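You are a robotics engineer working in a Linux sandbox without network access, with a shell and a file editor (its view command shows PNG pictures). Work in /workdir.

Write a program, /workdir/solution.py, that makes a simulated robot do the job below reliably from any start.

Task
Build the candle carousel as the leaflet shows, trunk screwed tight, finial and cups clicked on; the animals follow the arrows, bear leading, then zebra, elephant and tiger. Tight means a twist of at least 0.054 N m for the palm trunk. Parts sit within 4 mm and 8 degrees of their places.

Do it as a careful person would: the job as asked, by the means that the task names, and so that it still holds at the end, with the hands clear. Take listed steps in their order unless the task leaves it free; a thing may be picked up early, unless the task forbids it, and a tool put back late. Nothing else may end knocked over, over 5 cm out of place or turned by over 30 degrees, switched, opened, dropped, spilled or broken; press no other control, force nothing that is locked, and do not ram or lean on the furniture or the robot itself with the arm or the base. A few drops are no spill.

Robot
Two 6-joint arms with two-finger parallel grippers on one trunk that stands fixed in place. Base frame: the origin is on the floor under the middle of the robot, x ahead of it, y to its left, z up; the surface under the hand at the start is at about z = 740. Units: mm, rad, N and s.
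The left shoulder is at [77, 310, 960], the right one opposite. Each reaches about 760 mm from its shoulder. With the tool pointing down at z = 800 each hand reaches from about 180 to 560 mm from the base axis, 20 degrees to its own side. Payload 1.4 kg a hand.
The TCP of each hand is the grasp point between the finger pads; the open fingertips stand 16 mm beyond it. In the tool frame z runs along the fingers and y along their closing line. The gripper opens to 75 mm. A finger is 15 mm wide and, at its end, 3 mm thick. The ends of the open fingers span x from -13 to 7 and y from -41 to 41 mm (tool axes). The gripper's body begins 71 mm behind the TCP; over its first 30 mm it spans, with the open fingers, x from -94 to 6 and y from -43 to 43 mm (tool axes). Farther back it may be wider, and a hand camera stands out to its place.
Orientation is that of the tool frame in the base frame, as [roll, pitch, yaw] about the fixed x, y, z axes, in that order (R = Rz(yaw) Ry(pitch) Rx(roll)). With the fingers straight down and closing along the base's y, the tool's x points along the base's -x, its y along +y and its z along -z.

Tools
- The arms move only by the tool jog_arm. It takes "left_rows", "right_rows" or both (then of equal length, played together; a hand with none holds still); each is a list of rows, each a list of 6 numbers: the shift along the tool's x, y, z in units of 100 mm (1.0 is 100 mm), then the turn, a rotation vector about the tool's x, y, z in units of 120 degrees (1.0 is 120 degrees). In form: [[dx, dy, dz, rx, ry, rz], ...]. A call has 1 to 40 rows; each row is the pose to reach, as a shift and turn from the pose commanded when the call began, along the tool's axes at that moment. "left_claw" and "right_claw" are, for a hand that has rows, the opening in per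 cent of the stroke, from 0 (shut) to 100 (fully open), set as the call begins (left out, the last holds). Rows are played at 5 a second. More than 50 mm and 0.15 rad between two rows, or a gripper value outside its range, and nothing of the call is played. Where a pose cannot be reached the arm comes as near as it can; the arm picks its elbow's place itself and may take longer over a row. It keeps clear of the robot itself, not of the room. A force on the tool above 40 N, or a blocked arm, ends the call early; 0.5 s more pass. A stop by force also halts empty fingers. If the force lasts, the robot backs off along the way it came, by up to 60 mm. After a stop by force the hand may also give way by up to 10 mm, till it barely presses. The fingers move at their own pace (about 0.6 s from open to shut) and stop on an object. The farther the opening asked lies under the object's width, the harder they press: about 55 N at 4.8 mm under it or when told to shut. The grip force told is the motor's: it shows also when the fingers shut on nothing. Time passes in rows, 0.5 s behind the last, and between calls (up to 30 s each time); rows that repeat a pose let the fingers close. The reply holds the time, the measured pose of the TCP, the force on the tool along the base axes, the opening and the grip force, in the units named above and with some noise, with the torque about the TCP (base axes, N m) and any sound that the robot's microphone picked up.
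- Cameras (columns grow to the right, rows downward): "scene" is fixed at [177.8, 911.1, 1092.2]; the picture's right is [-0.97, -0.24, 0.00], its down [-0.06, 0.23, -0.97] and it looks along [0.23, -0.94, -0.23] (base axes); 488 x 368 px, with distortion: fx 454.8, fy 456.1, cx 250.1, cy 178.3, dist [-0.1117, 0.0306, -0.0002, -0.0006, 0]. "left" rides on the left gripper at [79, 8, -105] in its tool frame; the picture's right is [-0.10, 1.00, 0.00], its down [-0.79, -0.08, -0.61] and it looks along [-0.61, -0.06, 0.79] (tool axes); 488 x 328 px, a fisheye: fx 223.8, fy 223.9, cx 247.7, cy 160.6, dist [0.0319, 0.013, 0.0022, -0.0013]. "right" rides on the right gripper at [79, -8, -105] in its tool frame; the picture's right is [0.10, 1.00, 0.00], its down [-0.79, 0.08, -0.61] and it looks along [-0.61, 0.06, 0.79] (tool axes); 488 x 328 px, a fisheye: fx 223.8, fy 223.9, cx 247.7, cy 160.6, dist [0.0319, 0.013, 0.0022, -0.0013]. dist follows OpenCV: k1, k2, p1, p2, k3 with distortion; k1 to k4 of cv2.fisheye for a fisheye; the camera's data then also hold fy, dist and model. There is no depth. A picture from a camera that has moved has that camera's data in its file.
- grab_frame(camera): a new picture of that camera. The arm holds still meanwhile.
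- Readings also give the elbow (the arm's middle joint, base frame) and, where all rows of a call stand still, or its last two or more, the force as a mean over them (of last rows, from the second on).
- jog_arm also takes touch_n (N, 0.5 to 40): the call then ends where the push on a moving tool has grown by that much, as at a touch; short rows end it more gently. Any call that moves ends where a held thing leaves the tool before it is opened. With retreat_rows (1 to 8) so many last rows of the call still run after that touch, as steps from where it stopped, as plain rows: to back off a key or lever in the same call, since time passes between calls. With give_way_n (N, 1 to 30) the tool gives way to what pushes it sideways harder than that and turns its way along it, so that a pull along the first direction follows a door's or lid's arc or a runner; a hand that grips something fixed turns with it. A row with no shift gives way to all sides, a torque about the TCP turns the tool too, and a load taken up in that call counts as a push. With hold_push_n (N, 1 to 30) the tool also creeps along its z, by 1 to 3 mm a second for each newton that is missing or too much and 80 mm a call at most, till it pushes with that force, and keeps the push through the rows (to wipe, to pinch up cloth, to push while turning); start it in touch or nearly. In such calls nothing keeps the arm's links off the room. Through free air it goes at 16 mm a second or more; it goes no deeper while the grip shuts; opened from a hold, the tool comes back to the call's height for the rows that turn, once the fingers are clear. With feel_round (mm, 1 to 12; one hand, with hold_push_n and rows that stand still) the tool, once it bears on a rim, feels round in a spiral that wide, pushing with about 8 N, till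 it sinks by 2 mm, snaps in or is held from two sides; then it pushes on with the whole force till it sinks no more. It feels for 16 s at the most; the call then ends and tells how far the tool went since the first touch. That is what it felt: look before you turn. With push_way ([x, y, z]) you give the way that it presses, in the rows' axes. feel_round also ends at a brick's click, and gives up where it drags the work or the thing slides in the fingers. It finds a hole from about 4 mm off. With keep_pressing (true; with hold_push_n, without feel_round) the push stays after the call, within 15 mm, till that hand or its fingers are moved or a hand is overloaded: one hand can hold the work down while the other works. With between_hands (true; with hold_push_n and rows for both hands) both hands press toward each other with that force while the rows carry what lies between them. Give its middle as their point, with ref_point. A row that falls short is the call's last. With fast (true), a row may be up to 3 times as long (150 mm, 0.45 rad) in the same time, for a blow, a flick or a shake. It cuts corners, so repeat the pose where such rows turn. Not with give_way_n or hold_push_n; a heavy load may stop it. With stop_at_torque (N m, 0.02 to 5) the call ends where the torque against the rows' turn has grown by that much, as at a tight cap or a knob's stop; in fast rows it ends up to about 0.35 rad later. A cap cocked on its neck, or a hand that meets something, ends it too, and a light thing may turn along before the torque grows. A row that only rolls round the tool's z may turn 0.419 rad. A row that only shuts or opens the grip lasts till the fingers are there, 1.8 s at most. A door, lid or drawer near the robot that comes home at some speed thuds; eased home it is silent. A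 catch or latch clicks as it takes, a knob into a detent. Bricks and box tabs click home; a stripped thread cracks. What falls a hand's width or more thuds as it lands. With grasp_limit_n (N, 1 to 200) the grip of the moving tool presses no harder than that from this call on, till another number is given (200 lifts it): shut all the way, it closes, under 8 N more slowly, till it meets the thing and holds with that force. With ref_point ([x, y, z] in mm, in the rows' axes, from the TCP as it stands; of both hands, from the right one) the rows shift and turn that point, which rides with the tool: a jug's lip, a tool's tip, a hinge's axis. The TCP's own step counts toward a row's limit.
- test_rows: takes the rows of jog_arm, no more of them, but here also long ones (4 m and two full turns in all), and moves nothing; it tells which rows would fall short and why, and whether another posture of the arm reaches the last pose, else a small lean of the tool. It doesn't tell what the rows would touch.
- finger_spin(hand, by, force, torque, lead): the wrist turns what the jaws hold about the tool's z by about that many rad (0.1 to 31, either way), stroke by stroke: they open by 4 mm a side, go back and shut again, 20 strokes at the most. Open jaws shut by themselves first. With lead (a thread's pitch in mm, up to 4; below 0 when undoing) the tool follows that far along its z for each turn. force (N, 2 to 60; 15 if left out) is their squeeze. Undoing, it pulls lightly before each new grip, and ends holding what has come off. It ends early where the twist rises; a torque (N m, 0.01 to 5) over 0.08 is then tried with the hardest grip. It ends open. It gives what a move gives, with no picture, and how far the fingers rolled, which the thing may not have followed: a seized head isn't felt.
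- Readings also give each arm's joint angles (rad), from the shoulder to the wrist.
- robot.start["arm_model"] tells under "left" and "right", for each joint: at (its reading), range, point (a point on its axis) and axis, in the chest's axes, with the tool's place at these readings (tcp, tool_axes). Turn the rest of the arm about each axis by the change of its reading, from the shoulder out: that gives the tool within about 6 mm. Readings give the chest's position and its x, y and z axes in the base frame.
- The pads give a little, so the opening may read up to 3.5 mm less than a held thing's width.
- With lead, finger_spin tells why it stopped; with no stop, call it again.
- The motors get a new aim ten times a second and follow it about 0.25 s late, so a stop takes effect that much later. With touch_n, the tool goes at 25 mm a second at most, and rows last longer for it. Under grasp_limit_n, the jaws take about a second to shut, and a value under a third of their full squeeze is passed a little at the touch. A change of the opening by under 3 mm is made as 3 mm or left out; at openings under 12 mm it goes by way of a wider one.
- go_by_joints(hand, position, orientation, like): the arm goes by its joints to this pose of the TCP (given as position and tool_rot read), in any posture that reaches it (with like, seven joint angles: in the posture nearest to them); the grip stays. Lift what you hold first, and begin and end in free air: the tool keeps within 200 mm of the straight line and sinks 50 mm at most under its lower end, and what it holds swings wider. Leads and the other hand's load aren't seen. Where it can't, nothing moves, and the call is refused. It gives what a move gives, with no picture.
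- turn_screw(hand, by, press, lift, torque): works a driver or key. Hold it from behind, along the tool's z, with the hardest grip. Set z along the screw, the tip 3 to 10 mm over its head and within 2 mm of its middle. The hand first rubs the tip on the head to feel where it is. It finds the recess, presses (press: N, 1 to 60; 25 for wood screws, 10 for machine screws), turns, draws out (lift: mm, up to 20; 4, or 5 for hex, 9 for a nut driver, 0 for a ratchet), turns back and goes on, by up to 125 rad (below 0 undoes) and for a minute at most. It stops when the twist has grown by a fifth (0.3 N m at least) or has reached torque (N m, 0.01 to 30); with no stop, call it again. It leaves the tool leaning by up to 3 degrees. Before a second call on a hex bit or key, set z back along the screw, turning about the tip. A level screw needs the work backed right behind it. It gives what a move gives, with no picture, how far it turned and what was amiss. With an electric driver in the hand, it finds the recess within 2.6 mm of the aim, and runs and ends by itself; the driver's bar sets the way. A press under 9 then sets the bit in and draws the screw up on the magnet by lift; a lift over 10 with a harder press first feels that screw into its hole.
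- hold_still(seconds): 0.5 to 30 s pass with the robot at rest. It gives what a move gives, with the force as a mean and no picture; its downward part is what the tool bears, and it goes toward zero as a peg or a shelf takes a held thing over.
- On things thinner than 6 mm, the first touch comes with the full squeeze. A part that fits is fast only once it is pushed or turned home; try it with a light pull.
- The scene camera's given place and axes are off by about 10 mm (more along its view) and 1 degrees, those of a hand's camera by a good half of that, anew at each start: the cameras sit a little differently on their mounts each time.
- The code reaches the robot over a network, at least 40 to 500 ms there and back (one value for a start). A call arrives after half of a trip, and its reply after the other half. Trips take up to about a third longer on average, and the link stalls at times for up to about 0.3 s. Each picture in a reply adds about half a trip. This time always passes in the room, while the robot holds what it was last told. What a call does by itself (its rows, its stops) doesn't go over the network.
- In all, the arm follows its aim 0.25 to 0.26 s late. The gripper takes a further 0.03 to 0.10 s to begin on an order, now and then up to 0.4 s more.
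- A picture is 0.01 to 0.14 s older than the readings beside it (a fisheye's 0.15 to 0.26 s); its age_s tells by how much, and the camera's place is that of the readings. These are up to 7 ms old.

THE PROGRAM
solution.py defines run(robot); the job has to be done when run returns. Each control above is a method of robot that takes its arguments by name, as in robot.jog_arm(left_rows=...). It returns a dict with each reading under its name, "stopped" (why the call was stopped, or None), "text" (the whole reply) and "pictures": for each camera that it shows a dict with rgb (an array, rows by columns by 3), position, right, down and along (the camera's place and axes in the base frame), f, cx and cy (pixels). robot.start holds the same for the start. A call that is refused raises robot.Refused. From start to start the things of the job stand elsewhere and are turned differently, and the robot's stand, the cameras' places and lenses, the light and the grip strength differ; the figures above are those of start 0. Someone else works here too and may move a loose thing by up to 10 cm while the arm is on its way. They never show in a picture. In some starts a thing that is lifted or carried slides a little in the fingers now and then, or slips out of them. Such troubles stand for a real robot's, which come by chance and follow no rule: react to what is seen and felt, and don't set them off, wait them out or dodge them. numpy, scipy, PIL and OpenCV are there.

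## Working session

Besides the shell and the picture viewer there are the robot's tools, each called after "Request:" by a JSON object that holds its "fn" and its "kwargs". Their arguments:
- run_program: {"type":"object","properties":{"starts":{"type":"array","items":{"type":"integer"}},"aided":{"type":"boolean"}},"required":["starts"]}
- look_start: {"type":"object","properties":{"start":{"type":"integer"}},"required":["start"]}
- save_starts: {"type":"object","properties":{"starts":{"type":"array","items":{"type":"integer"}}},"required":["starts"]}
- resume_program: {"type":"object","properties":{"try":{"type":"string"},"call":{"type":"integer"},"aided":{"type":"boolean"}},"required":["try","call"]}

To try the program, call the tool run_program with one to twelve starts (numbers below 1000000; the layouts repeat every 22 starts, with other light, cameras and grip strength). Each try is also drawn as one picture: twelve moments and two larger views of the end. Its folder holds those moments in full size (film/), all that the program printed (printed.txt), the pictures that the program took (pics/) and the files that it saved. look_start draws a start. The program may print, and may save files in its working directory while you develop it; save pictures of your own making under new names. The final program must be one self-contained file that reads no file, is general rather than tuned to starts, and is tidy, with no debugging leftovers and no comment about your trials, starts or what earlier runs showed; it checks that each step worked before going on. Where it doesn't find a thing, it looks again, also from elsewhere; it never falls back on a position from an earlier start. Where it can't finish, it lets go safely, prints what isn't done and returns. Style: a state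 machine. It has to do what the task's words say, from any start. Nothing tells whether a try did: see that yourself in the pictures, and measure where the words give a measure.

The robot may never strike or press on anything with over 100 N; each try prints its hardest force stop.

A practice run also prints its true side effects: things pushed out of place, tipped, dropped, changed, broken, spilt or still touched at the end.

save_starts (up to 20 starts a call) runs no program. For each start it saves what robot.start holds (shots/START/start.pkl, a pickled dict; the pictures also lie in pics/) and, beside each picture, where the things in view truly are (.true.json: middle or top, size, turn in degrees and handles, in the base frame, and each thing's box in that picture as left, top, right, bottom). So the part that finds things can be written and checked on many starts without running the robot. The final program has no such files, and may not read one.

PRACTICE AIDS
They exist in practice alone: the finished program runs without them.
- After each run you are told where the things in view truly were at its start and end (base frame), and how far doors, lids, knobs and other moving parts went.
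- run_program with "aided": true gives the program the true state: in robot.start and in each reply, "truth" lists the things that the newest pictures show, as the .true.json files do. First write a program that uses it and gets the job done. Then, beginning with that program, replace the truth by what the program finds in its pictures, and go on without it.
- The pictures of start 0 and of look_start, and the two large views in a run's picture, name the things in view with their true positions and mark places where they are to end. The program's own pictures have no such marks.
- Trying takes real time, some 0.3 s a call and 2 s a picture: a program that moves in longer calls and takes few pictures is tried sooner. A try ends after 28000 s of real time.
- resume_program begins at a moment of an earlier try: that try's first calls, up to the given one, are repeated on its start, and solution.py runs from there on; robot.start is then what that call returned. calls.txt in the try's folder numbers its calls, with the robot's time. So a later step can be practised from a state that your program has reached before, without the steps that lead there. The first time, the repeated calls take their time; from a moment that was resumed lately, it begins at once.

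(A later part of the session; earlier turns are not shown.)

View /workdir/v/a.png

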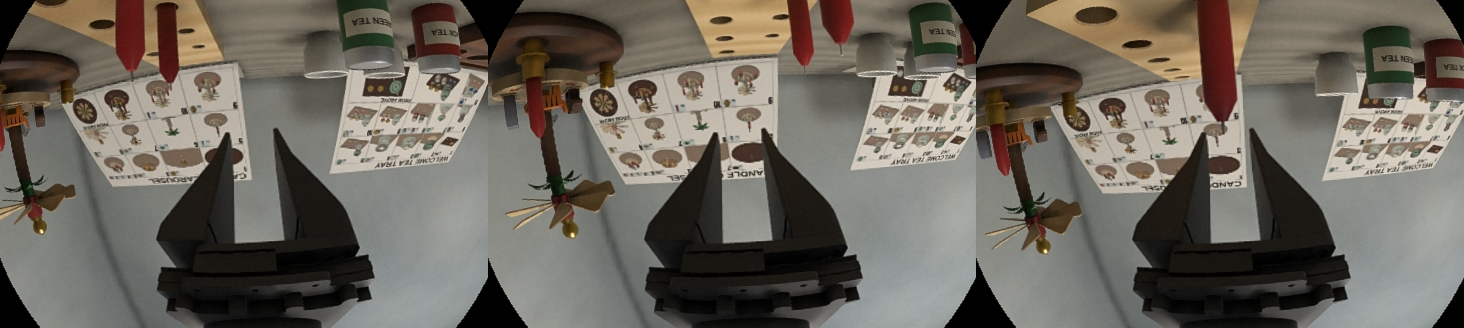

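```bash
cd /workdir; awk '$1>=850 || ($1=="!!" && $2>=850)' runs/055_start109/log.txt | grep -v "sight \(rack\|candle\)\|aligned\|watched" | awk '{n=($1=="!!")?$2:$1} n>=850' | cut -c1-200 | head -90
```

```text
851 t1263 cpu98 PLAN cup
  851 plan cup [583.9 147.5 739.8] 13.33 start 1.62 left 0/25 [11.   0.  30.6] -> ('rest', array([360., -75., 740.]))
853 t1270 cpu100 PICK cup
  860 sight cup [584.1 147.4 739.2] moved [ 0.1 -0.1 -0.6] [ 0. -0. -0.] 0.72 301.48
  866 gripped cup [-0.4  0.7 -0.7] 16.60 [0. 0. 0.] |T [586.0, 148.0, 755.0] 0 [584.1 147.4 754.2] -10/24
  868 in hand 16.60 [ 1.4  0.8 -0.6] [-0.6  4.   0.3] 0.77 views 0 total [ 1.4  0.8 -0.6] 3.99
868 t1286 cpu100 SET_DOWN cup
  869 CALL jog_arm stopped in row 5 (left hand): the held thing left the tool; the commanded pose is now the measured one None []
!! 869 set_down: stopped in row 5 (left hand): the held thing left the tool; the commanded pose is now the measured one
869 t1289 cpu100 RECOVER cup
!! 870 the cup has slipped out of the fingers
872 t1292 cpu100 SEARCH 
  881 found cup [570.9 153.1 740.3] [0. 0. 1.] 0.60 0.91
881 t1305 cpu102 PLAN cup
  881 plan cup [734.3  79.5 739.8] 16.05 start 3.93 left 0/55 [20.3  0.  24.2] -> ('rest', array([360., -75., 740.]))
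881 t1305 cpu103 PICK cup
  888 sight cup [732.6  81.  738.9] moved [-1.7  1.4 -0.9] [ 0.  0. -0.] 0.72 296.79
  894 gripped cup [ 2.7 -0.5  2.5] 16.60 [ 0.3 -0.1  0.3] |T [575.0, 153.0, 755.0] 180 [732.6  81.  753.9] -9/55
  896 in hand 16.60 [0.5 0.5 0.3] [-0.1  0.7  0.1] 0.79 views 0 total [0.5 0.5 0.3] 0.74
896 t1324 cpu104 SET_DOWN cup
  903 in hand 16.60 [-1.7  0.2  3.5] [ 0.1  1.5 -0.3] 0.56 views 1 total [-1.1  0.7  3.8] 2.23
908 t1346 cpu104 PLAN cup
  908 plan cup [359.2 -74.6 740. ] 5.33 start 2.18 right 0/-40 [-16.7   0.   26.9] -> [ 585.3 -215.6  757.9]
910 t1352 cpu105 PICK cup
  917 sight cup [355.1 -72.3 740.3] moved [-4.   2.3  0.3] [-0.  0.  0.] 0.66 230.49
  921 gripped cup [0.5 0.5 0.2] 15.60 [ 0.2  0.3 -0. ] |T [477.0, -217.0, 773.0] 0 [355.1 -72.3 755.3] 119/-40
  923 in hand 15.60 [ 3.6  0.6 -0.5] [-0.1  7.5  0. ] 0.76 views 0 total [ 3.6  0.6 -0.5] 7.48
923 t1368 cpu105 INSERT cup
!! 923 insert: no room for the right hand at the cup
923 t1368 cpu105 RECOVER cup
  931 in hand 15.60 [-3.  -0.6  1.3] [ 1.2 -5.2  1. ] 0.76 views 1 total [0.6 0.  0.9] 2.26
936 t1387 cpu106 PLAN cup
  936 plan cup [356.  -70.  740.3] 5.33 start 2.17 right 0/-40 [-16.7   0.   26.9] -> [ 585.3 -215.6  757.9]
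936 t1387 cpu107 PICK cup
  943 sight cup [356.  -70.3 740.5] moved [-0.1 -0.2  0.1] [-0.  0.  0.] 0.64 239.65
  947 gripped cup [ 0.5 -0.2 -0.4] 16.40 [-0.3 -1.   0.4] |T [575.0, 153.0, 755.0] 180 [356.  -70.3 755.5] 120/-40
  949 in hand 16.40 [0.2 0.8 0.1] [-1.   0.3 -0.8] 0.72 views 0 total [0.2 0.8 0.1] 0.26
949 t1400 cpu107 INSERT cup
  962 sight base [ 530.4 -161.5  739.4] moved [ 1.  -0.3 -0.5] [0.  0.  0.7] 0.63 499.18
  962 in hand 16.40 [0.5 0.2 0.2] [-0.7  0.6 -0.5] 0.68 views 2 total [0.8 1.  0.3] 0.84
  968 peck cup -98/-39 [ 0.5  0.5 -0. ] [-0.5  0.1  1.4] to [ 2.2 -0.2 -0.8] [-1.7 -0.4  2.3] |T [575.0, 153.0, 755.0] 180 [ 589.  -215.9  780.6] MISS
  970 press cup to [ 0.6 -1.  -8.3] [-0.1 -0.7  1.7] IN2
972 t1443 cpu109 VERIFY cup
  978 sight base [ 530.4 -162.4  739.7] moved [-0.  -1.  -0.2] [ 0.   0.  -0.1] 0.65 344.15
  978 on seat cup [ 0.3 -0.2  1.9] [-0.2 -0.5 -0. ] 0.75 evidence 177.89
978 t1449 cpu110 CLICK cup
  978 grip plan cup 4.50 right 0/-45 [-18.4   0.   25.4]
  984 sight cup [ 587.3 -216.5  760.1] moved [ 0.4 -0.3  2.2] [ 0. -0. -0.] 0.66 174.03
  988 gripped cup [-0.5 -0.2  0.1] 15.60 [ 0.3 -0.8 -0. ] |T [575.0, 153.0, 755.0] 180 [ 587.3 -216.5  772.9] -98/-45
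  989 CALL jog_arm None snap []
  989 pushed 27.00 [-0.7 -1.1 -1.7] [-3.1  0.7  0. ] 1
989 t1464 cpu110 VERIFY cup
992 t1468 cpu110 PLAN cup
  992 plan cup [570.9 153.1 740.3] 13.40 start 1.60 left 0/25 [11.   0.  30.6] -> ('rest', array([360., -75., 740.]))
994 t1476 cpu112 PICK cup
  1005 sight cup [575.2 152.6 740.2] moved [ 4.3 -0.6 -0.1] [-2.7 -4.1 -0. ] 0.62 480.49
!! 1012 pick: the fingers shut to 0 mm on the cup
1012 t1498 cpu112 RECOVER cup
1013 t1500 cpu112 PLAN cup
  1013 plan cup [575.2 152.6 740.2] 14.92 start 2.96 left 0/50 [19.9  0.  23.7] -> ('rest', array([360., -75., 740.]))
1013 t1500 cpu113 PICK cup
  1025 sight cup [584.9 149.3 740.9] moved [ 9.6 -3.2  0.8] [2.  5.3 0. ] 0.53 445.68
  1031 gripped cup [ 0.2  0.4 -0.3] 14.80 [ 1.1 -0.7  1.4] |T [586.0, 149.0, 755.0] 179 [585.2 149.5 755.9] 20/48
  1033 in hand 14.80 [ 8.   0.5 -5. ] [-0.1 13.8  0.1] 0.54 views 0 total [ 8.   0.5 -5. ] 13.81
1033 t1528 cpu117 SET_DOWN cup
  1040 in hand 14.80 [-5.2  0.4  6.7] [-0.1 -7.2  0.3] 0.59 views 1 total [2.9 0.9 1.8] 6.66
1045 t1548 cpu117 PLAN cup
  1045 plan cup [360.3 -75.2 740. ] 5.42 start 2.03 right 0/-35 [-14.9   0.   28.3] -> [ 584.5 -106.2  757.9]
1047 t1554 cpu118 PICK cup
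  1054 sight cup [355.4 -72.6 740.4] moved [-4.9  2.6  0.4] [ 0.  0. -0.] 0.56 229.32
!! 1054 pick: the cup is not where it was
1054 t1563 cpu118 RECOVER cup
1055 t1564 cpu118 SEARCH 
  1064 found cup [357.  -72.7 740.5] [ 0. -0.  1.] 0.56 0.88
1064 t1579 cpu119 PLAN cup
  1064 plan cup [357.  -72.7 740.5] 5.42 start 2.03 right 0/-35 [-14.9   0.   28.3] -> [ 584.5 -106.2  757.9]
1064 t1579 cpu119 PICK cup
  1075 sight cup [356.3 -73.  741.1] moved [-0.7 -0.3  0.6] [0. 0. 0.] 0.54 433.50
!! 1079 pick: the fingers shut to 26 mm on the cup
1079 t1601 cpu119 RECOVER cup
1080 t1602 cpu119 PLAN cup
  1080 plan cup [356.3 -73.  741.1] 7.46 start 2.74 right 0/-20 [-8.9  0.  31.4] -> [ 584.5 -106.2  757.9]
1080 t1602 cpu120 PICK cup
  1092 sight cup [356.  -73.7 741.6] moved [-0.2 -0.7  0.4] [0. 0. 0.] 0.57 478.78
  1097 gripped cup [ 0.1  0.3 -0.1] 15.30 [ 0.5 -1.1  0.7] |T [360.0, -78.0, 755.0] 179 [356.  -73.7 756.6] 89/-20
  1099 in hand 15.30 [ 4.8  0.8 -8.7] [-1.4 -6.3 -0.7] 0.63 views 0 total [ 4.8  0.8 -8.7] -6.34
1099 t1626 cpu121 INSERT cup
!! 1099 insert: no room for the right hand at the cup
1099 t1626 cpu121 RECOVER cup
  1107 in hand 15.30 [ 0.8  0.1 -1.6] [-0.3 -1.3 -0.2] 0.56 views 1 total [  5.5   0.9 -10.2] -7.62
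```

```bash
cd /workdir; grep -n '"cup"\|"collar"\|"candle"\|"finial"\|"trunk"' -A1 src/d_parts.py | cut -c1-220; cat > lg.sh <<'EOF'
#!/bin/bash
# lg.sh run from to
grep -v "sight \(rack\)\|aligned\|watched" runs/$1/log.txt | awk -v a=$2 -v b=$3 '{n=($1=="!!")?$2:$1} n+0>=a && n+0<=b' | cut -c1-${4:-190}
EOF
chmod +x lg.sh; ./lg.sh 055_start103 63 345 | grep -v "sight base\|PLAN\|PICK"
```

```text
174:    "collar": Shape(tube(10, 3.25, 16)),
175-    "turntable": Shape(rod(54, DISC_TOP), pin(10, HUB_TOP, DISC_TOP, 0.6), pin(3, 43, HUB_TOP, 0.8),
--
189:    "trunk": Shape(rod(8.5, WOOD_TOP), pin(3, 130, WOOD_TOP, 1)),
190-    "crown": Shape(tube(8, 3.3, 22), sheets=vanes(6, LEAF, 0.0), bulk=(rod(36, 9, plain=True),)),
--
192:    "finial": Shape(Solid([(3.2, 0), (9, 0), (9, 3), (6, 4.5), (6, 7), (8, 10), (9.7, 12.7), (10.2, 15.5), (9.7, 18.3),
193-                           (8, 21.2), (5.5, 23.4), (2.8, 25.2), (0, 27.5), (0, 10), (3.2, 10)])),
194:    "cup": Shape(Solid([(3.2, 0), (8.2, 0), (8.2, 11), (14, 12.5), (14, 13.7), (8.7, 12.8), (8.7, 30), (6.9, 30), (6.9, 14), (0, 14),
195-                        (0, 10), (3.2, 10)])),
196:    "candle": Shape(Solid([(0, 0), (5.3, 0), (6.3, 1.5), (6.3, 54), (1.8, 62), (0, 62)])),
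197-}
  64 plan collar [227.8 -40.7 740. ] 2.72 start 1.72 right 0/5 [ 2.3  0.  20. ] -> [ 430.1 -114.4  758. ]
  69 sight collar [228.2 -38.2 737.7] moved [ 0.4  2.6 -2.3] [3.9 1.  0. ] 0.79 99.23
  75 gripped collar [-0.2  0.2 -0.7] 17.60 [0.  0.7 0. ] |T [231.0, -41.0, 748.0] 2 [228.3 -38.7 745.7] 70/8
  77 in hand 17.40 [-2.9  0.3  2. ] [ 1.3  5.1 -0. ] 0.86 views 0 total [-2.9  0.3  2. ] 5.10
77 t148 cpu38 INSERT collar
  89 in hand 17.40 [-0.6  0.5  0.8] [-0.8  1.   0.2] 0.80 views 2 total [-3.6  0.8  2.8] 6.08
  93 peck collar 20/10 [ 0.2  0.1 -0. ] [-0.2 -0.1  2.9] to [-1.  -0.5 -4.9] [ 0.1 -0.4  2.8] |T [426.0, -117.0, 808.0] 4 [ 429.3 -114.2  803.2] IN
  94 lowered to 35.08 |T [427.0, -117.0, 807.0] 4 [ 429.6 -114.1  801.2] [-1.  -1.9 18.2]
96 t183 cpu39 VERIFY collar
  102 on seat collar [-0.7 -0.7 -1.7] [ 0.  -0.1  0. ] 0.23 evidence 98.61
102 t188 cpu40 LOOK_AGAIN collar
  111 on seat collar [-0.5  7.   8.6] [ 0.2 -3.3  0. ] 0.21 evidence 169.66
!! 119 look_again: the collar does not sit well
119 t220 cpu41 RECOVER collar
  120 plan collar [ 391.2 -128.8  757.7] 2.72 start 1.35 right 0/10 [ 3.6  0.  22.8] -> [ 429.2 -114.9  758. ]
  131 sight collar [ 391.4 -127.7  756.8] moved [ 0.2  1.  -0.9] [ 0. -0.  0.] 0.46 198.20
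  137 gripped collar [-1.2  0.1  0.2] 17.40 [-0.   0.1  0.4] |T [393.0, -128.0, 767.0] 90 [ 391.4 -127.7  764.8] 30/9
  139 in hand 17.40 [-0.3  0.5 -1.7] [ 1.6  7.3 -0.7] 0.60 views 0 total [-0.3  0.5 -1.7] 7.25
139 t250 cpu43 INSERT collar
  151 in hand 17.40 [ 1.2  0.1 -1.5] [ 0.6 -0.  -0.2] 0.65 views 2 total [ 0.9  0.6 -3.2] 7.23
  157 peck collar 19/17 [ 0.3  0.2 -0. ] [-0.2 -0.1  2.9] to [-0.1  0.5  1.1] [-0.8 -0.5 10. ] |T [433.0, -115.0, 809.0] 83 [ 430.1 -113.2  809.4] MISS
  159 press collar to [-0.5  0.5  1.8] [0.5 0.4 1.4] MISS2
  172 in hand 17.20 [ 0.5 -0.  -0.4] [ 0.6 -0.  -0.2] 0.67 views 2 total [ 1.4  0.6 -3.6] 7.23
  178 peck collar 19/17 [ 0.3  0.2 -0. ] [1.7 0.6 5. ] to [1.8 0.6 1.6] [-1.1 -0.3  9.8] |T [436.0, -113.0, 810.0] 83 [ 432.3 -113.1  810. ] MISS
  180 press collar to [1.6 0.4 2. ] [ 0.2 -0.1  1.2] MISS2
  193 in hand 17.20 [-0.  -0.   0.1] [ 0.3 -0.4 -0.1] 0.66 views 2 total [ 1.4  0.5 -3.5] 6.78
  198 peck collar 19/16 [ 0.2  0.2 -0. ] [-0.  -0.   2.4] to [0.6 0.2 2.1] [-1.6 -0.4  8.7] |T [435.0, -114.0, 810.0] 83 [ 432.2 -113.4  810.3] MISS
  200 press collar to [ 0.2 -0.   2.5] [-1.5 -0.3  1.1] MISS2
  213 in hand 17.20 [-0.2  0.  -0.3] [ 0.1  0.6 -0. ] 0.66 views 2 total [ 1.2  0.5 -3.8] 7.35
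  219 peck collar 19/17 [ 0.3  0.2 -0. ] [-1.5 -0.2  3.4] to [-1.5 -0.   2. ] [ 0.5 -1.1  8.9] |T [431.0, -114.0, 809.0] 83 [ 427.7 -113.2  810.3] MISS
  221 press collar to [-1.5 -0.2  2.6] [ 0.6 -0.2  1.4] MISS2
  234 in hand 17.20 [ 0.1 -0.   0.2] [ 0.2  0.4 -0. ] 0.68 views 2 total [ 1.3  0.5 -3.6] 7.77
  239 peck collar 19/17 [ 0.3  0.2 -0. ] [-0.1  0.3  3.8] to [2.5 0.6 2.2] [-0.4 -0.8  6.6] |T [436.0, -115.0, 810.0] 82 [ 433.1 -114.8  810.3] MISS
  241 press collar to [1.9 0.2 3. ] [0.2 0.6 0.8] MISS2
  254 in hand 17.20 [-0.4  0.1  0.6] [ 0.  -0.7  0. ] 0.70 views 2 total [ 0.9  0.6 -3. ] 7.07
  260 peck collar 19/16 [ 0.2  0.2 -0. ] [ 0.7 -0.1  3. ] to [ 0.8 -0.   1.7] [-1.3 -0.8 10. ] |T [435.0, -114.0, 810.0] 83 [ 432.4 -112.2  810. ] MISS
  262 press collar to [ 0.9 -0.6  2.3] [-1.  -0.3  1.8] MISS2
  275 in hand 17.20 [ 0.  -0.  -0.2] [0.1 0.3 0. ] 0.69 views 2 total [ 0.9  0.6 -3.2] 7.41
  280 peck collar 19/17 [ 0.3  0.2 -0. ] [ 0.2 -0.4  3.3] to [-0.3  0.2  1.2] [-1.4 -1.1  6.6] |T [431.0, -115.0, 809.0] 83 [ 427.9 -114.   809.5] MISS
  282 press collar to [-1.1  0.2  1.3] [-0.4  0.5  3.4] MISS2
  295 in hand 17.20 [0.  0.  0.1] [ 0. -0.  0.] 0.68 views 2 total [ 1.   0.7 -3.1] 7.37
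  301 peck collar 19/17 [ 0.3  0.2 -0. ] [-1.2  0.2  2.1] to [-1.3  0.5  1.7] [-0.5  0.3  7.4] |T [434.0, -116.0, 809.0] 83 [ 431.2 -114.7  810. ] MISS
  303 press collar to [-1.8  0.1  2. ] [ 0.6 -0.6  2.1] MISS2
!! 304 insert: the collar does not go in
304 t531 cpu50 RECOVER collar
  311 in hand 17.20 [-0.9 -0.   1. ] [ 0.2 -0.5  0. ] 0.66 views 1 total [ 0.   0.6 -2.1] 6.90
  316 plan collar [ 388.7 -129.   756.8] 2.87 start 1.46 right 0/5 [ 2.5  0.  23. ] -> [ 430.6 -113.7  758. ]
  323 sight collar [ 390.2 -127.5  755.9] moved [ 1.5  1.5 -0.9] [ 2.5  6.7 -0. ] 0.52 133.14
!! 323 pick: the collar is not where it was
323 t566 cpu53 RECOVER collar
324 t567 cpu53 SEARCH 
  333 sight bear [290.6 -94.1 740.5] moved [-0.2 -0.5  0.6] [ 0.  -0.   1.3] 0.67 219.32
  333 sight tiger [295.9 -25.8 740.6] moved [-0.5  0.2  0.5] [-0.   0.  -0.4] 0.68 202.79
  333 found collar [ 381.4 -132.5  767.9] [0.9 0.3 0. ] 0.75 0.65
  333 plan collar [ 381.4 -132.5  767.9] 5.94 start 3.63 right 0/70 [10.   0.  14.1] -> [ 430.6 -113.7  758. ]
  344 sight collar [ 381.1 -132.   767.3] moved [-0.3  0.5 -0.6] [ 0.7 -1.8 -0.1] 0.78 175.45
```

```bash
cd /workdir; for s in 101 108; do grep "peck candle\|press candle\|gripped candle\|!!.*candle does" runs/055_start$s/log.txt | cut -c1-170 | tail -n +5 | grep -v press; done; ./lg.sh 055_start101 1050 1110
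```

```text
  1009 peck candle 30/59 [ 0.9  0.4 -0. ] [1.7 0.4 3.8] to [ 0.6 -0.6 -9.3] [ 0.1 -0.5  0.1] |T [427.0, -270.0, 810.0] 0 [ 423.5 -270.7  809.7] IN
  1028 gripped candle [ 0.4  0.4 -0.7] 11.30 [-0.5 -0.4 -0.2] |T [364.0, -10.0, 779.0] 0 [361.4 -10.8 779.1] -40/-25
  1047 peck candle -89/-28 [ 0.2  0.4 -0. ] [0.7 0.  2.7] to [ 1.3  0.2 -1.4] [ 0.4 -1.2  2. ] |T [538.0, -269.0, 818.0] 3 [ 536.  -270.9  817.4] MISS
  1067 gripped candle [-0.4  0.1  0.3] 11.60 [0.9 0.6 0.3] |T [314.0, -6.0, 779.0] 1 [308.8  -6.5 778.9] 130/-45
  1082 peck candle 120/-44 [ 0.6 -0.2 -0. ] [ 0.2 -0.   2. ] to [ 0.3 -0.3 -0.9] [1.2 0.9 2.7] |T [538.0, -162.0, 819.0] 0 [ 533.8 -161.   817.9] MISS
  1101 peck candle 120/-44 [ 0.6 -0.2 -0. ] [-0.3  0.5  3.1] to [ 0.7 -0.7 -0.6] [-2.8 -1.1  3.1] |T [541.0, -163.0, 819.0] 1 [ 536.2 -161.6  818.3] MISS
  1120 peck candle 120/-44 [ 0.6 -0.2 -0. ] [ 0.  -0.1  2.6] to [ 0.6  0.4 -0.4] [-0.2  0.3  3.2] |T [542.0, -162.0, 819.0] 0 [ 537.2 -161.   818.4] MISS
  1139 peck candle 120/-44 [ 0.6 -0.2 -0. ] [0.6 1.  3.8] to [ 0.7  0.7 -0.3] [-1.5  0.6  3. ] |T [540.0, -161.0, 819.0] 0 [ 534.8 -160.5  818.6] MISS
  1158 peck candle 120/-44 [ 0.6 -0.2 -0. ] [ 0.6 -0.3  3.2] to [ 1.2  0.3 -0.1] [-1.  -0.6  2.4] |T [541.0, -164.0, 819.0] 1 [ 535.6 -163.4  818.8] MISS
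  1177 peck candle 120/-43 [ 0.6 -0.2 -0. ] [0.8 0.5 6.3] to [ 0.7 -0.2  0. ] [-1.5 -0.5  2.2] |T [541.0, -161.0, 819.0] 0 [ 535.7 -161.3  819. ] MISS
  1194 peck candle 120/-44 [ 0.6 -0.2 -0. ] [-0.6 -0.   2.9] to [ 1.7 -1.3 -0.3] [-1.6 -0.8  4. ] |T [538.0, -165.0, 819.0] 1 [ 532.7 -164.6  818.7] MISS
  1210 peck candle 120/-44 [ 0.6 -0.2 -0. ] [0.2 0.1 2.5] to [ 0.7 -0.3  0.3] [-1.  -0.3  3. ] |T [542.0, -164.0, 819.0] 0 [ 536.5 -163.4  819.2] MISS
!! 1213 insert: the candle does not go in
  1237 gripped candle [ 0.7  0.3 -0.2] 11.30 [-0.1 -0.  -0.2] |T [315.0, -149.0, 771.0] 1 [ 311.1 -148.   771. ] 100/-39
  1252 peck candle 120/-38 [ 0.6 -0.2 -0. ] [0.  0.1 3.1] to [ 0.9 -0.2 -1. ] [-2.9 -1.   4.3] |T [540.0, -162.0, 819.0] 1 [ 536.1 -162.   817.8] MISS
  1271 peck candle 120/-38 [ 0.6 -0.2 -0. ] [-0.6 -0.7  3.7] to [ 0.7 -0.7  1.4] [-2.  -2.1  3.1] |T [540.0, -164.0, 819.0] 1 [ 536.1 -163.2  820.2] MISS
  1287 peck candle 120/-38 [ 0.6 -0.2 -0. ] [ 0.  -0.2  2.6] to [ 0.4 -0.9  1. ] [-1.8 -0.9  1.5] |T [543.0, -161.0, 819.0] 0 [ 538.  -161.7  819.8] MISS
  1304 peck candle 120/-38 [ 0.6 -0.2 -0. ] [-0.1 -0.2  2.2] to [0.3 0.  1.4] [-0.5  0.7  3.2] |T [540.0, -160.0, 819.0] 0 [ 535.9 -160.3  820.3] MISS
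  1320 peck candle 120/-38 [ 0.6 -0.2 -0. ] [-0.5 -0.1  3.2] to [ 0.4 -0.6  1.2] [-0.1  0.5  3.5] |T [542.0, -165.0, 819.0] 1 [ 537.1 -164.3  819.8] MISS
  1337 peck candle 120/-38 [ 0.6 -0.2 -0. ] [ 0.  -0.2  3.8] to [0.8 0.2 1.3] [-1.1 -1.2  3.4] |T [543.0, -162.0, 819.0] 0 [ 538.7 -162.5  820.3] MISS
  1354 peck candle 120/-38 [ 0.6 -0.2 -0. ] [-0.3 -0.4  3.2] to [0.9 0.1 2.2] [-1.7  0.5  3.5] |T [541.0, -165.0, 819.0] 1 [ 536.2 -164.7  820.8] MISS
  1370 peck candle 120/-38 [ 0.6 -0.2 -0. ] [ 0.1 -0.1  3.2] to [ 0.8 -0.7  2.4] [-3.9 -1.9  4. ] |T [545.0, -168.0, 819.0] 0 [ 540.6 -168.6  821.1] MISS
!! 1373 insert: the candle does not go in
  1397 gripped candle [-0.6 -0.5 -0. ] 11.60 [0.4 0.4 0.2] |T [319.0, -150.0, 771.0] 1 [ 315.6 -149.4  771. ] 99/-39
  1413 peck candle 120/-39 [ 0.6 -0.2 -0. ] [ 0.2 -0.3  2.7] to [ 0.2 -1.  -0. ] [-1.5  0.1  3.3] |T [542.0, -170.0, 819.0] 0 [ 537.6 -169.7  818.8] MISS
  1432 peck candle 120/-39 [ 0.6 -0.2 -0. ] [ 0.2 -0.3  2.1] to [ 0.1 -0.6 -7.3] [ 0.1 -0.7  0.1] |T [537.0, -159.0, 811.0] 0 [ 532.1 -158.3  811.8] IN
  1344 peck candle 23/60 [ 0.9  0.4 -0. ] [0.1 0.1 3.1] to [ -0.   -0.4 -10.4] [0.5 0.7 0.3] |T [446.0, -198.0, 809.0] 1 [ 443.9 -197.4  808.7] IN
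  1368 gripped candle [ 0.5 -2.8  1.9] 11.20 [ 0.1 -0.1  0.5] |T [581.0, 64.0, 779.0] 1 [579.5  67.1 778.5] -20/65
  1389 peck candle -86/67 [ 0.6 -0.9 -0. ] [-1.5 -0.4  0.7] to [ 1.1 -2.1 -1.5] [-1.7  1.   1.6] |T [570.0, -107.0, 819.0] 2 [ 567.8 -101.1  817.9] MISS
  1410 peck candle -86/67 [ 0.6 -0.9 -0. ] [-0.8 -0.1  0.4] to [ 0.8 -1.4 -1.7] [-0.6  0.6  2.2] |T [570.0, -107.0, 819.0] 3 [ 567.8 -100.7  817.4] MISS
  1431 peck candle -86/68 [ 0.6 -0.9 -0. ] [-0.1 -0.2  3. ] to [ 3.8  0.6 -2.2] [-4.8  2.3  1.1] |T [573.0, -107.0, 819.0] 4 [572.  -98.8 816.6] MISS
  1452 peck candle -86/67 [ 0.6 -0.9 -0. ] [ 0.6 -0.4  3.7] to [ 2.  -1.2 -1. ] [-2.   1.   2.3] |T [569.0, -105.0, 819.0] 3 [ 567.9 -100.1  817.9] MISS
  1475 peck candle -86/67 [ 0.6 -0.9 -0. ] [ 0.8 -0.5  5.5] to [ 0.9 -1.2 -1.3] [ 0.4 -0.2  2. ] |T [570.0, -107.0, 819.0] 3 [ 567.8 -102.3  817.7] MISS
  1495 peck candle -86/67 [ 0.6 -0.9 -0. ] [0.3 0.3 2.5] to [ 1.4 -1.3 -2.1] [1.  0.5 1.4] |T [571.0, -109.0, 819.0] 2 [ 569.5 -100.2  816.8] MISS
  1518 peck candle -86/68 [ 0.6 -0.9 -0. ] [0.9 0.3 3.9] to [ 2.1 -0.9 -0.5] [ 1.8 -0.6  2.1] |T [568.0, -106.0, 819.0] 4 [ 566.8 -100.5  818.3] MISS
  1541 peck candle -86/68 [ 0.6 -0.9 -0. ] [ 2.4 -0.7  6.8] to [ 0.5 -1.3 -2.2] [-1.9  1.5  0.8] |T [572.0, -107.0, 819.0] 3 [ 569.8 -101.5  816.9] MISS
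!! 1544 insert: the candle does not go in
  1568 gripped candle [ 0.4 -0.5  1. ] 11.20 [ 0.2 -0.1  0.2] |T [583.0, 64.0, 779.0] 1 [583.   66.5 777.6] 39/60
  1587 peck candle 83/61 [ 0.3  0.4 -0. ] [0.5 0.1 5.9] to [ 0.3 -0.2 -9.6] [-0.2  0.3  0.8] |T [556.0, -213.0, 809.0] 2 [ 553.8 -212.5  808.8] IN
  1607 gripped candle [-0.6 -0.3 -0.4] 11.50 [ 0.5 -0.7  0.5] |T [433.0, 67.0, 779.0] 0 [430.9  68.9 778.9] -30/65
  1628 peck candle -86/61 [ 0.6 -0.8 -0. ] [-0.9  0.2  3.1] to [-0.1 -1.7 -1.6] [ 0.7 -0.2  1.5] |T [569.0, -100.0, 819.0] 4 [ 567.5 -101.6  817.1] MISS
  1651 peck candle -86/66 [ 0.6 -0.9 -0. ] [ 1.8 -0.2  7.3] to [ 1.4 -2.4 -1.3] [0.1 0.4 1.3] |T [571.0, -106.0, 819.0] 2 [ 569.  -102.7  817.9] MISS
  1672 peck candle -86/65 [ 0.6 -0.8 -0. ] [0.  0.7 2.1] to [ 0.  -0.8 -5.1] [-0.7 -0.1  1.9] |T [571.0, -103.0, 817.0] 0 [ 568.4 -100.1  814. ] IN
1051 t1534 cpu115 VERIFY candle
  1055 sight cup [ 534.9 -271.2  758. ] moved [ 0.  -0.3  0. ] [ 0. -0.  0.] 0.65 97.49
  1055 on seat candle [-0.9 -0.1 -0.2] [-0.2  0.5 -0. ] 0.80 evidence 38.37
1055 t1537 cpu115 PLAN candle
  1055 plan candle [311.2  -5.6 748. ] 3.51 start 1.52 right 0/-45 [-30.4   0.   33.4] -> [ 534.1 -160.9  772. ]
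1055 t1537 cpu116 PICK candle
  1063 sight candle [308.8  -6.5 747.9] moved [-2.5 -0.9 -0. ] [0. 0. 0.] 0.88 31.62
  1067 gripped candle [-0.4  0.1  0.3] 11.60 [0.9 0.6 0.3] |T [314.0, -6.0, 779.0] 1 [308.8  -6.5 778.9] 130/-45
  1069 in hand 11.60 [-0.5 -0.1 -0.5] [ 0.5 -0.1  0.5] 0.88 views 0 total [-0.5 -0.1 -0.5] -0.14
1069 t1563 cpu117 INSERT candle
  1079 sight cup [ 534.  -160.8  757.8] moved [-0.1  0.  -0.2] [-0.  0. -0.] 0.69 130.67
  1079 in hand 11.30 [ 1.7  0.7 -0.4] [-0.2  1.2 -0.2] 0.78 views 2 total [ 1.2  0.7 -0.9] 1.03
  1082 peck candle 120/-44 [ 0.6 -0.2 -0. ] [ 0.2 -0.   2. ] to [ 0.3 -0.3 -0.9] [1.2 0.9 2.7] |T [538.0, -162.0, 819.0] 0 [ 533.8 -161.   817.9] MISS
  1084 press candle to [ 0.6 -0.9  0.1] [1.4 0.5 1.4] MISS2
  1095 sight cup [ 535.8 -161.1  757.8] moved [ 1.8 -0.2 -0.2] [-0.  0. -0.] 0.71 128.51
  1095 in hand 11.30 [-0.2  0.8 -0.5] [-0.7 -0.3 -0.6] 0.80 views 2 total [ 1.1  1.4 -1.4] 0.72
  1101 peck candle 120/-44 [ 0.6 -0.2 -0. ] [-0.3  0.5  3.1] to [ 0.7 -0.7 -0.6] [-2.8 -1.1  3.1] |T [541.0, -163.0, 819.0] 1 [ 536.2 -161.6  818.3] MISS
  1103 press candle to [ 1.1 -0.7  0.3] [0.8 0.2 2.1] MISS2
```

```bash
cd /workdir; ls; wc -l src/*.py; cat mk.sh; cat opt.json
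```

```text
__pycache__
an1.py
an2.py
an3.py
b2.py
b3.py
b4.py
b5.py
b5.txt
ba.py
base_x.py
bench.py
body1.py
body2.py
body3.py
body4.py
body5.py
body6.py
cal0.py
colours.pkl
d1.txt
d2.txt
dry.py
ed.py
exp
f1.py
f2.py
f3.py
fitm.py
g1.py
g10.py
g11.py
g12.py
g13.py
g14.py
g15.py
g16.py
g2.py
g3.py
g4.py
g5.py
g6.py
g7.py
g8.py
g9.py
geo.py
h1.py
h10.py
h11.py
h12.py
h1a.txt
h1b.txt
h2.py
h3.py
h4.py
h5.py
h6.py
h7.py
h8.py
h9.py
i1.py
i2.py
i3.py
i4.py
i5.py
i6.py
i7.py
i8.py
i9.py
j1.py
j2.py
j3.py
j4.py
k1.pkl
k1.py
k2.py
k3.py
k4.py
k5.py
kin.py
l1.py
l2.py
l3.py
lg.sh
lib.py
m1.py
m2.py
m3.py
m4.py
m5.py
m6.py
m7.py
m8.py
m9.py
mk.sh
opt.json
p1.py
p2.py
p3.py
p4.py
pics
pk.py
pk2.py
plot.py
prof.py
q1.py
q2.py
q3.py
q4.py
runs
see.py
shots
solution.py
src
src_old1
src_old2
src_old3
src_old4
start0
t1.py
t2.py
t3.py
tab.py
up.py
v
viz.py
   141 src/a_kin.py
   135 src/b_cam.py
   137 src/c_cal.py
   244 src/d_parts.py
   175 src/e_fit.py
    64 src/e_paint.py
   243 src/e_see.py
   213 src/f_arm.py
   300 src/g_room.py
   308 src/h_plan.py
   132 src/j_stock.py
   311 src/k_hand.py
   315 src/m_main.py
    69 src/x_debug.py
  2787 total
#!/bin/bash
cd /workdir
if [ "$1" = final ]; then cat src/[a-w]_*.py | grep -v '^ *trace(' | grep -v '# DBG$' > solution.py; else cat src/[a-w]_*.py src/x_debug.py $2 > solution.py; fi
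python3 -m py_compile solution.py && echo built $(wc -l < solution.py)
{}
```

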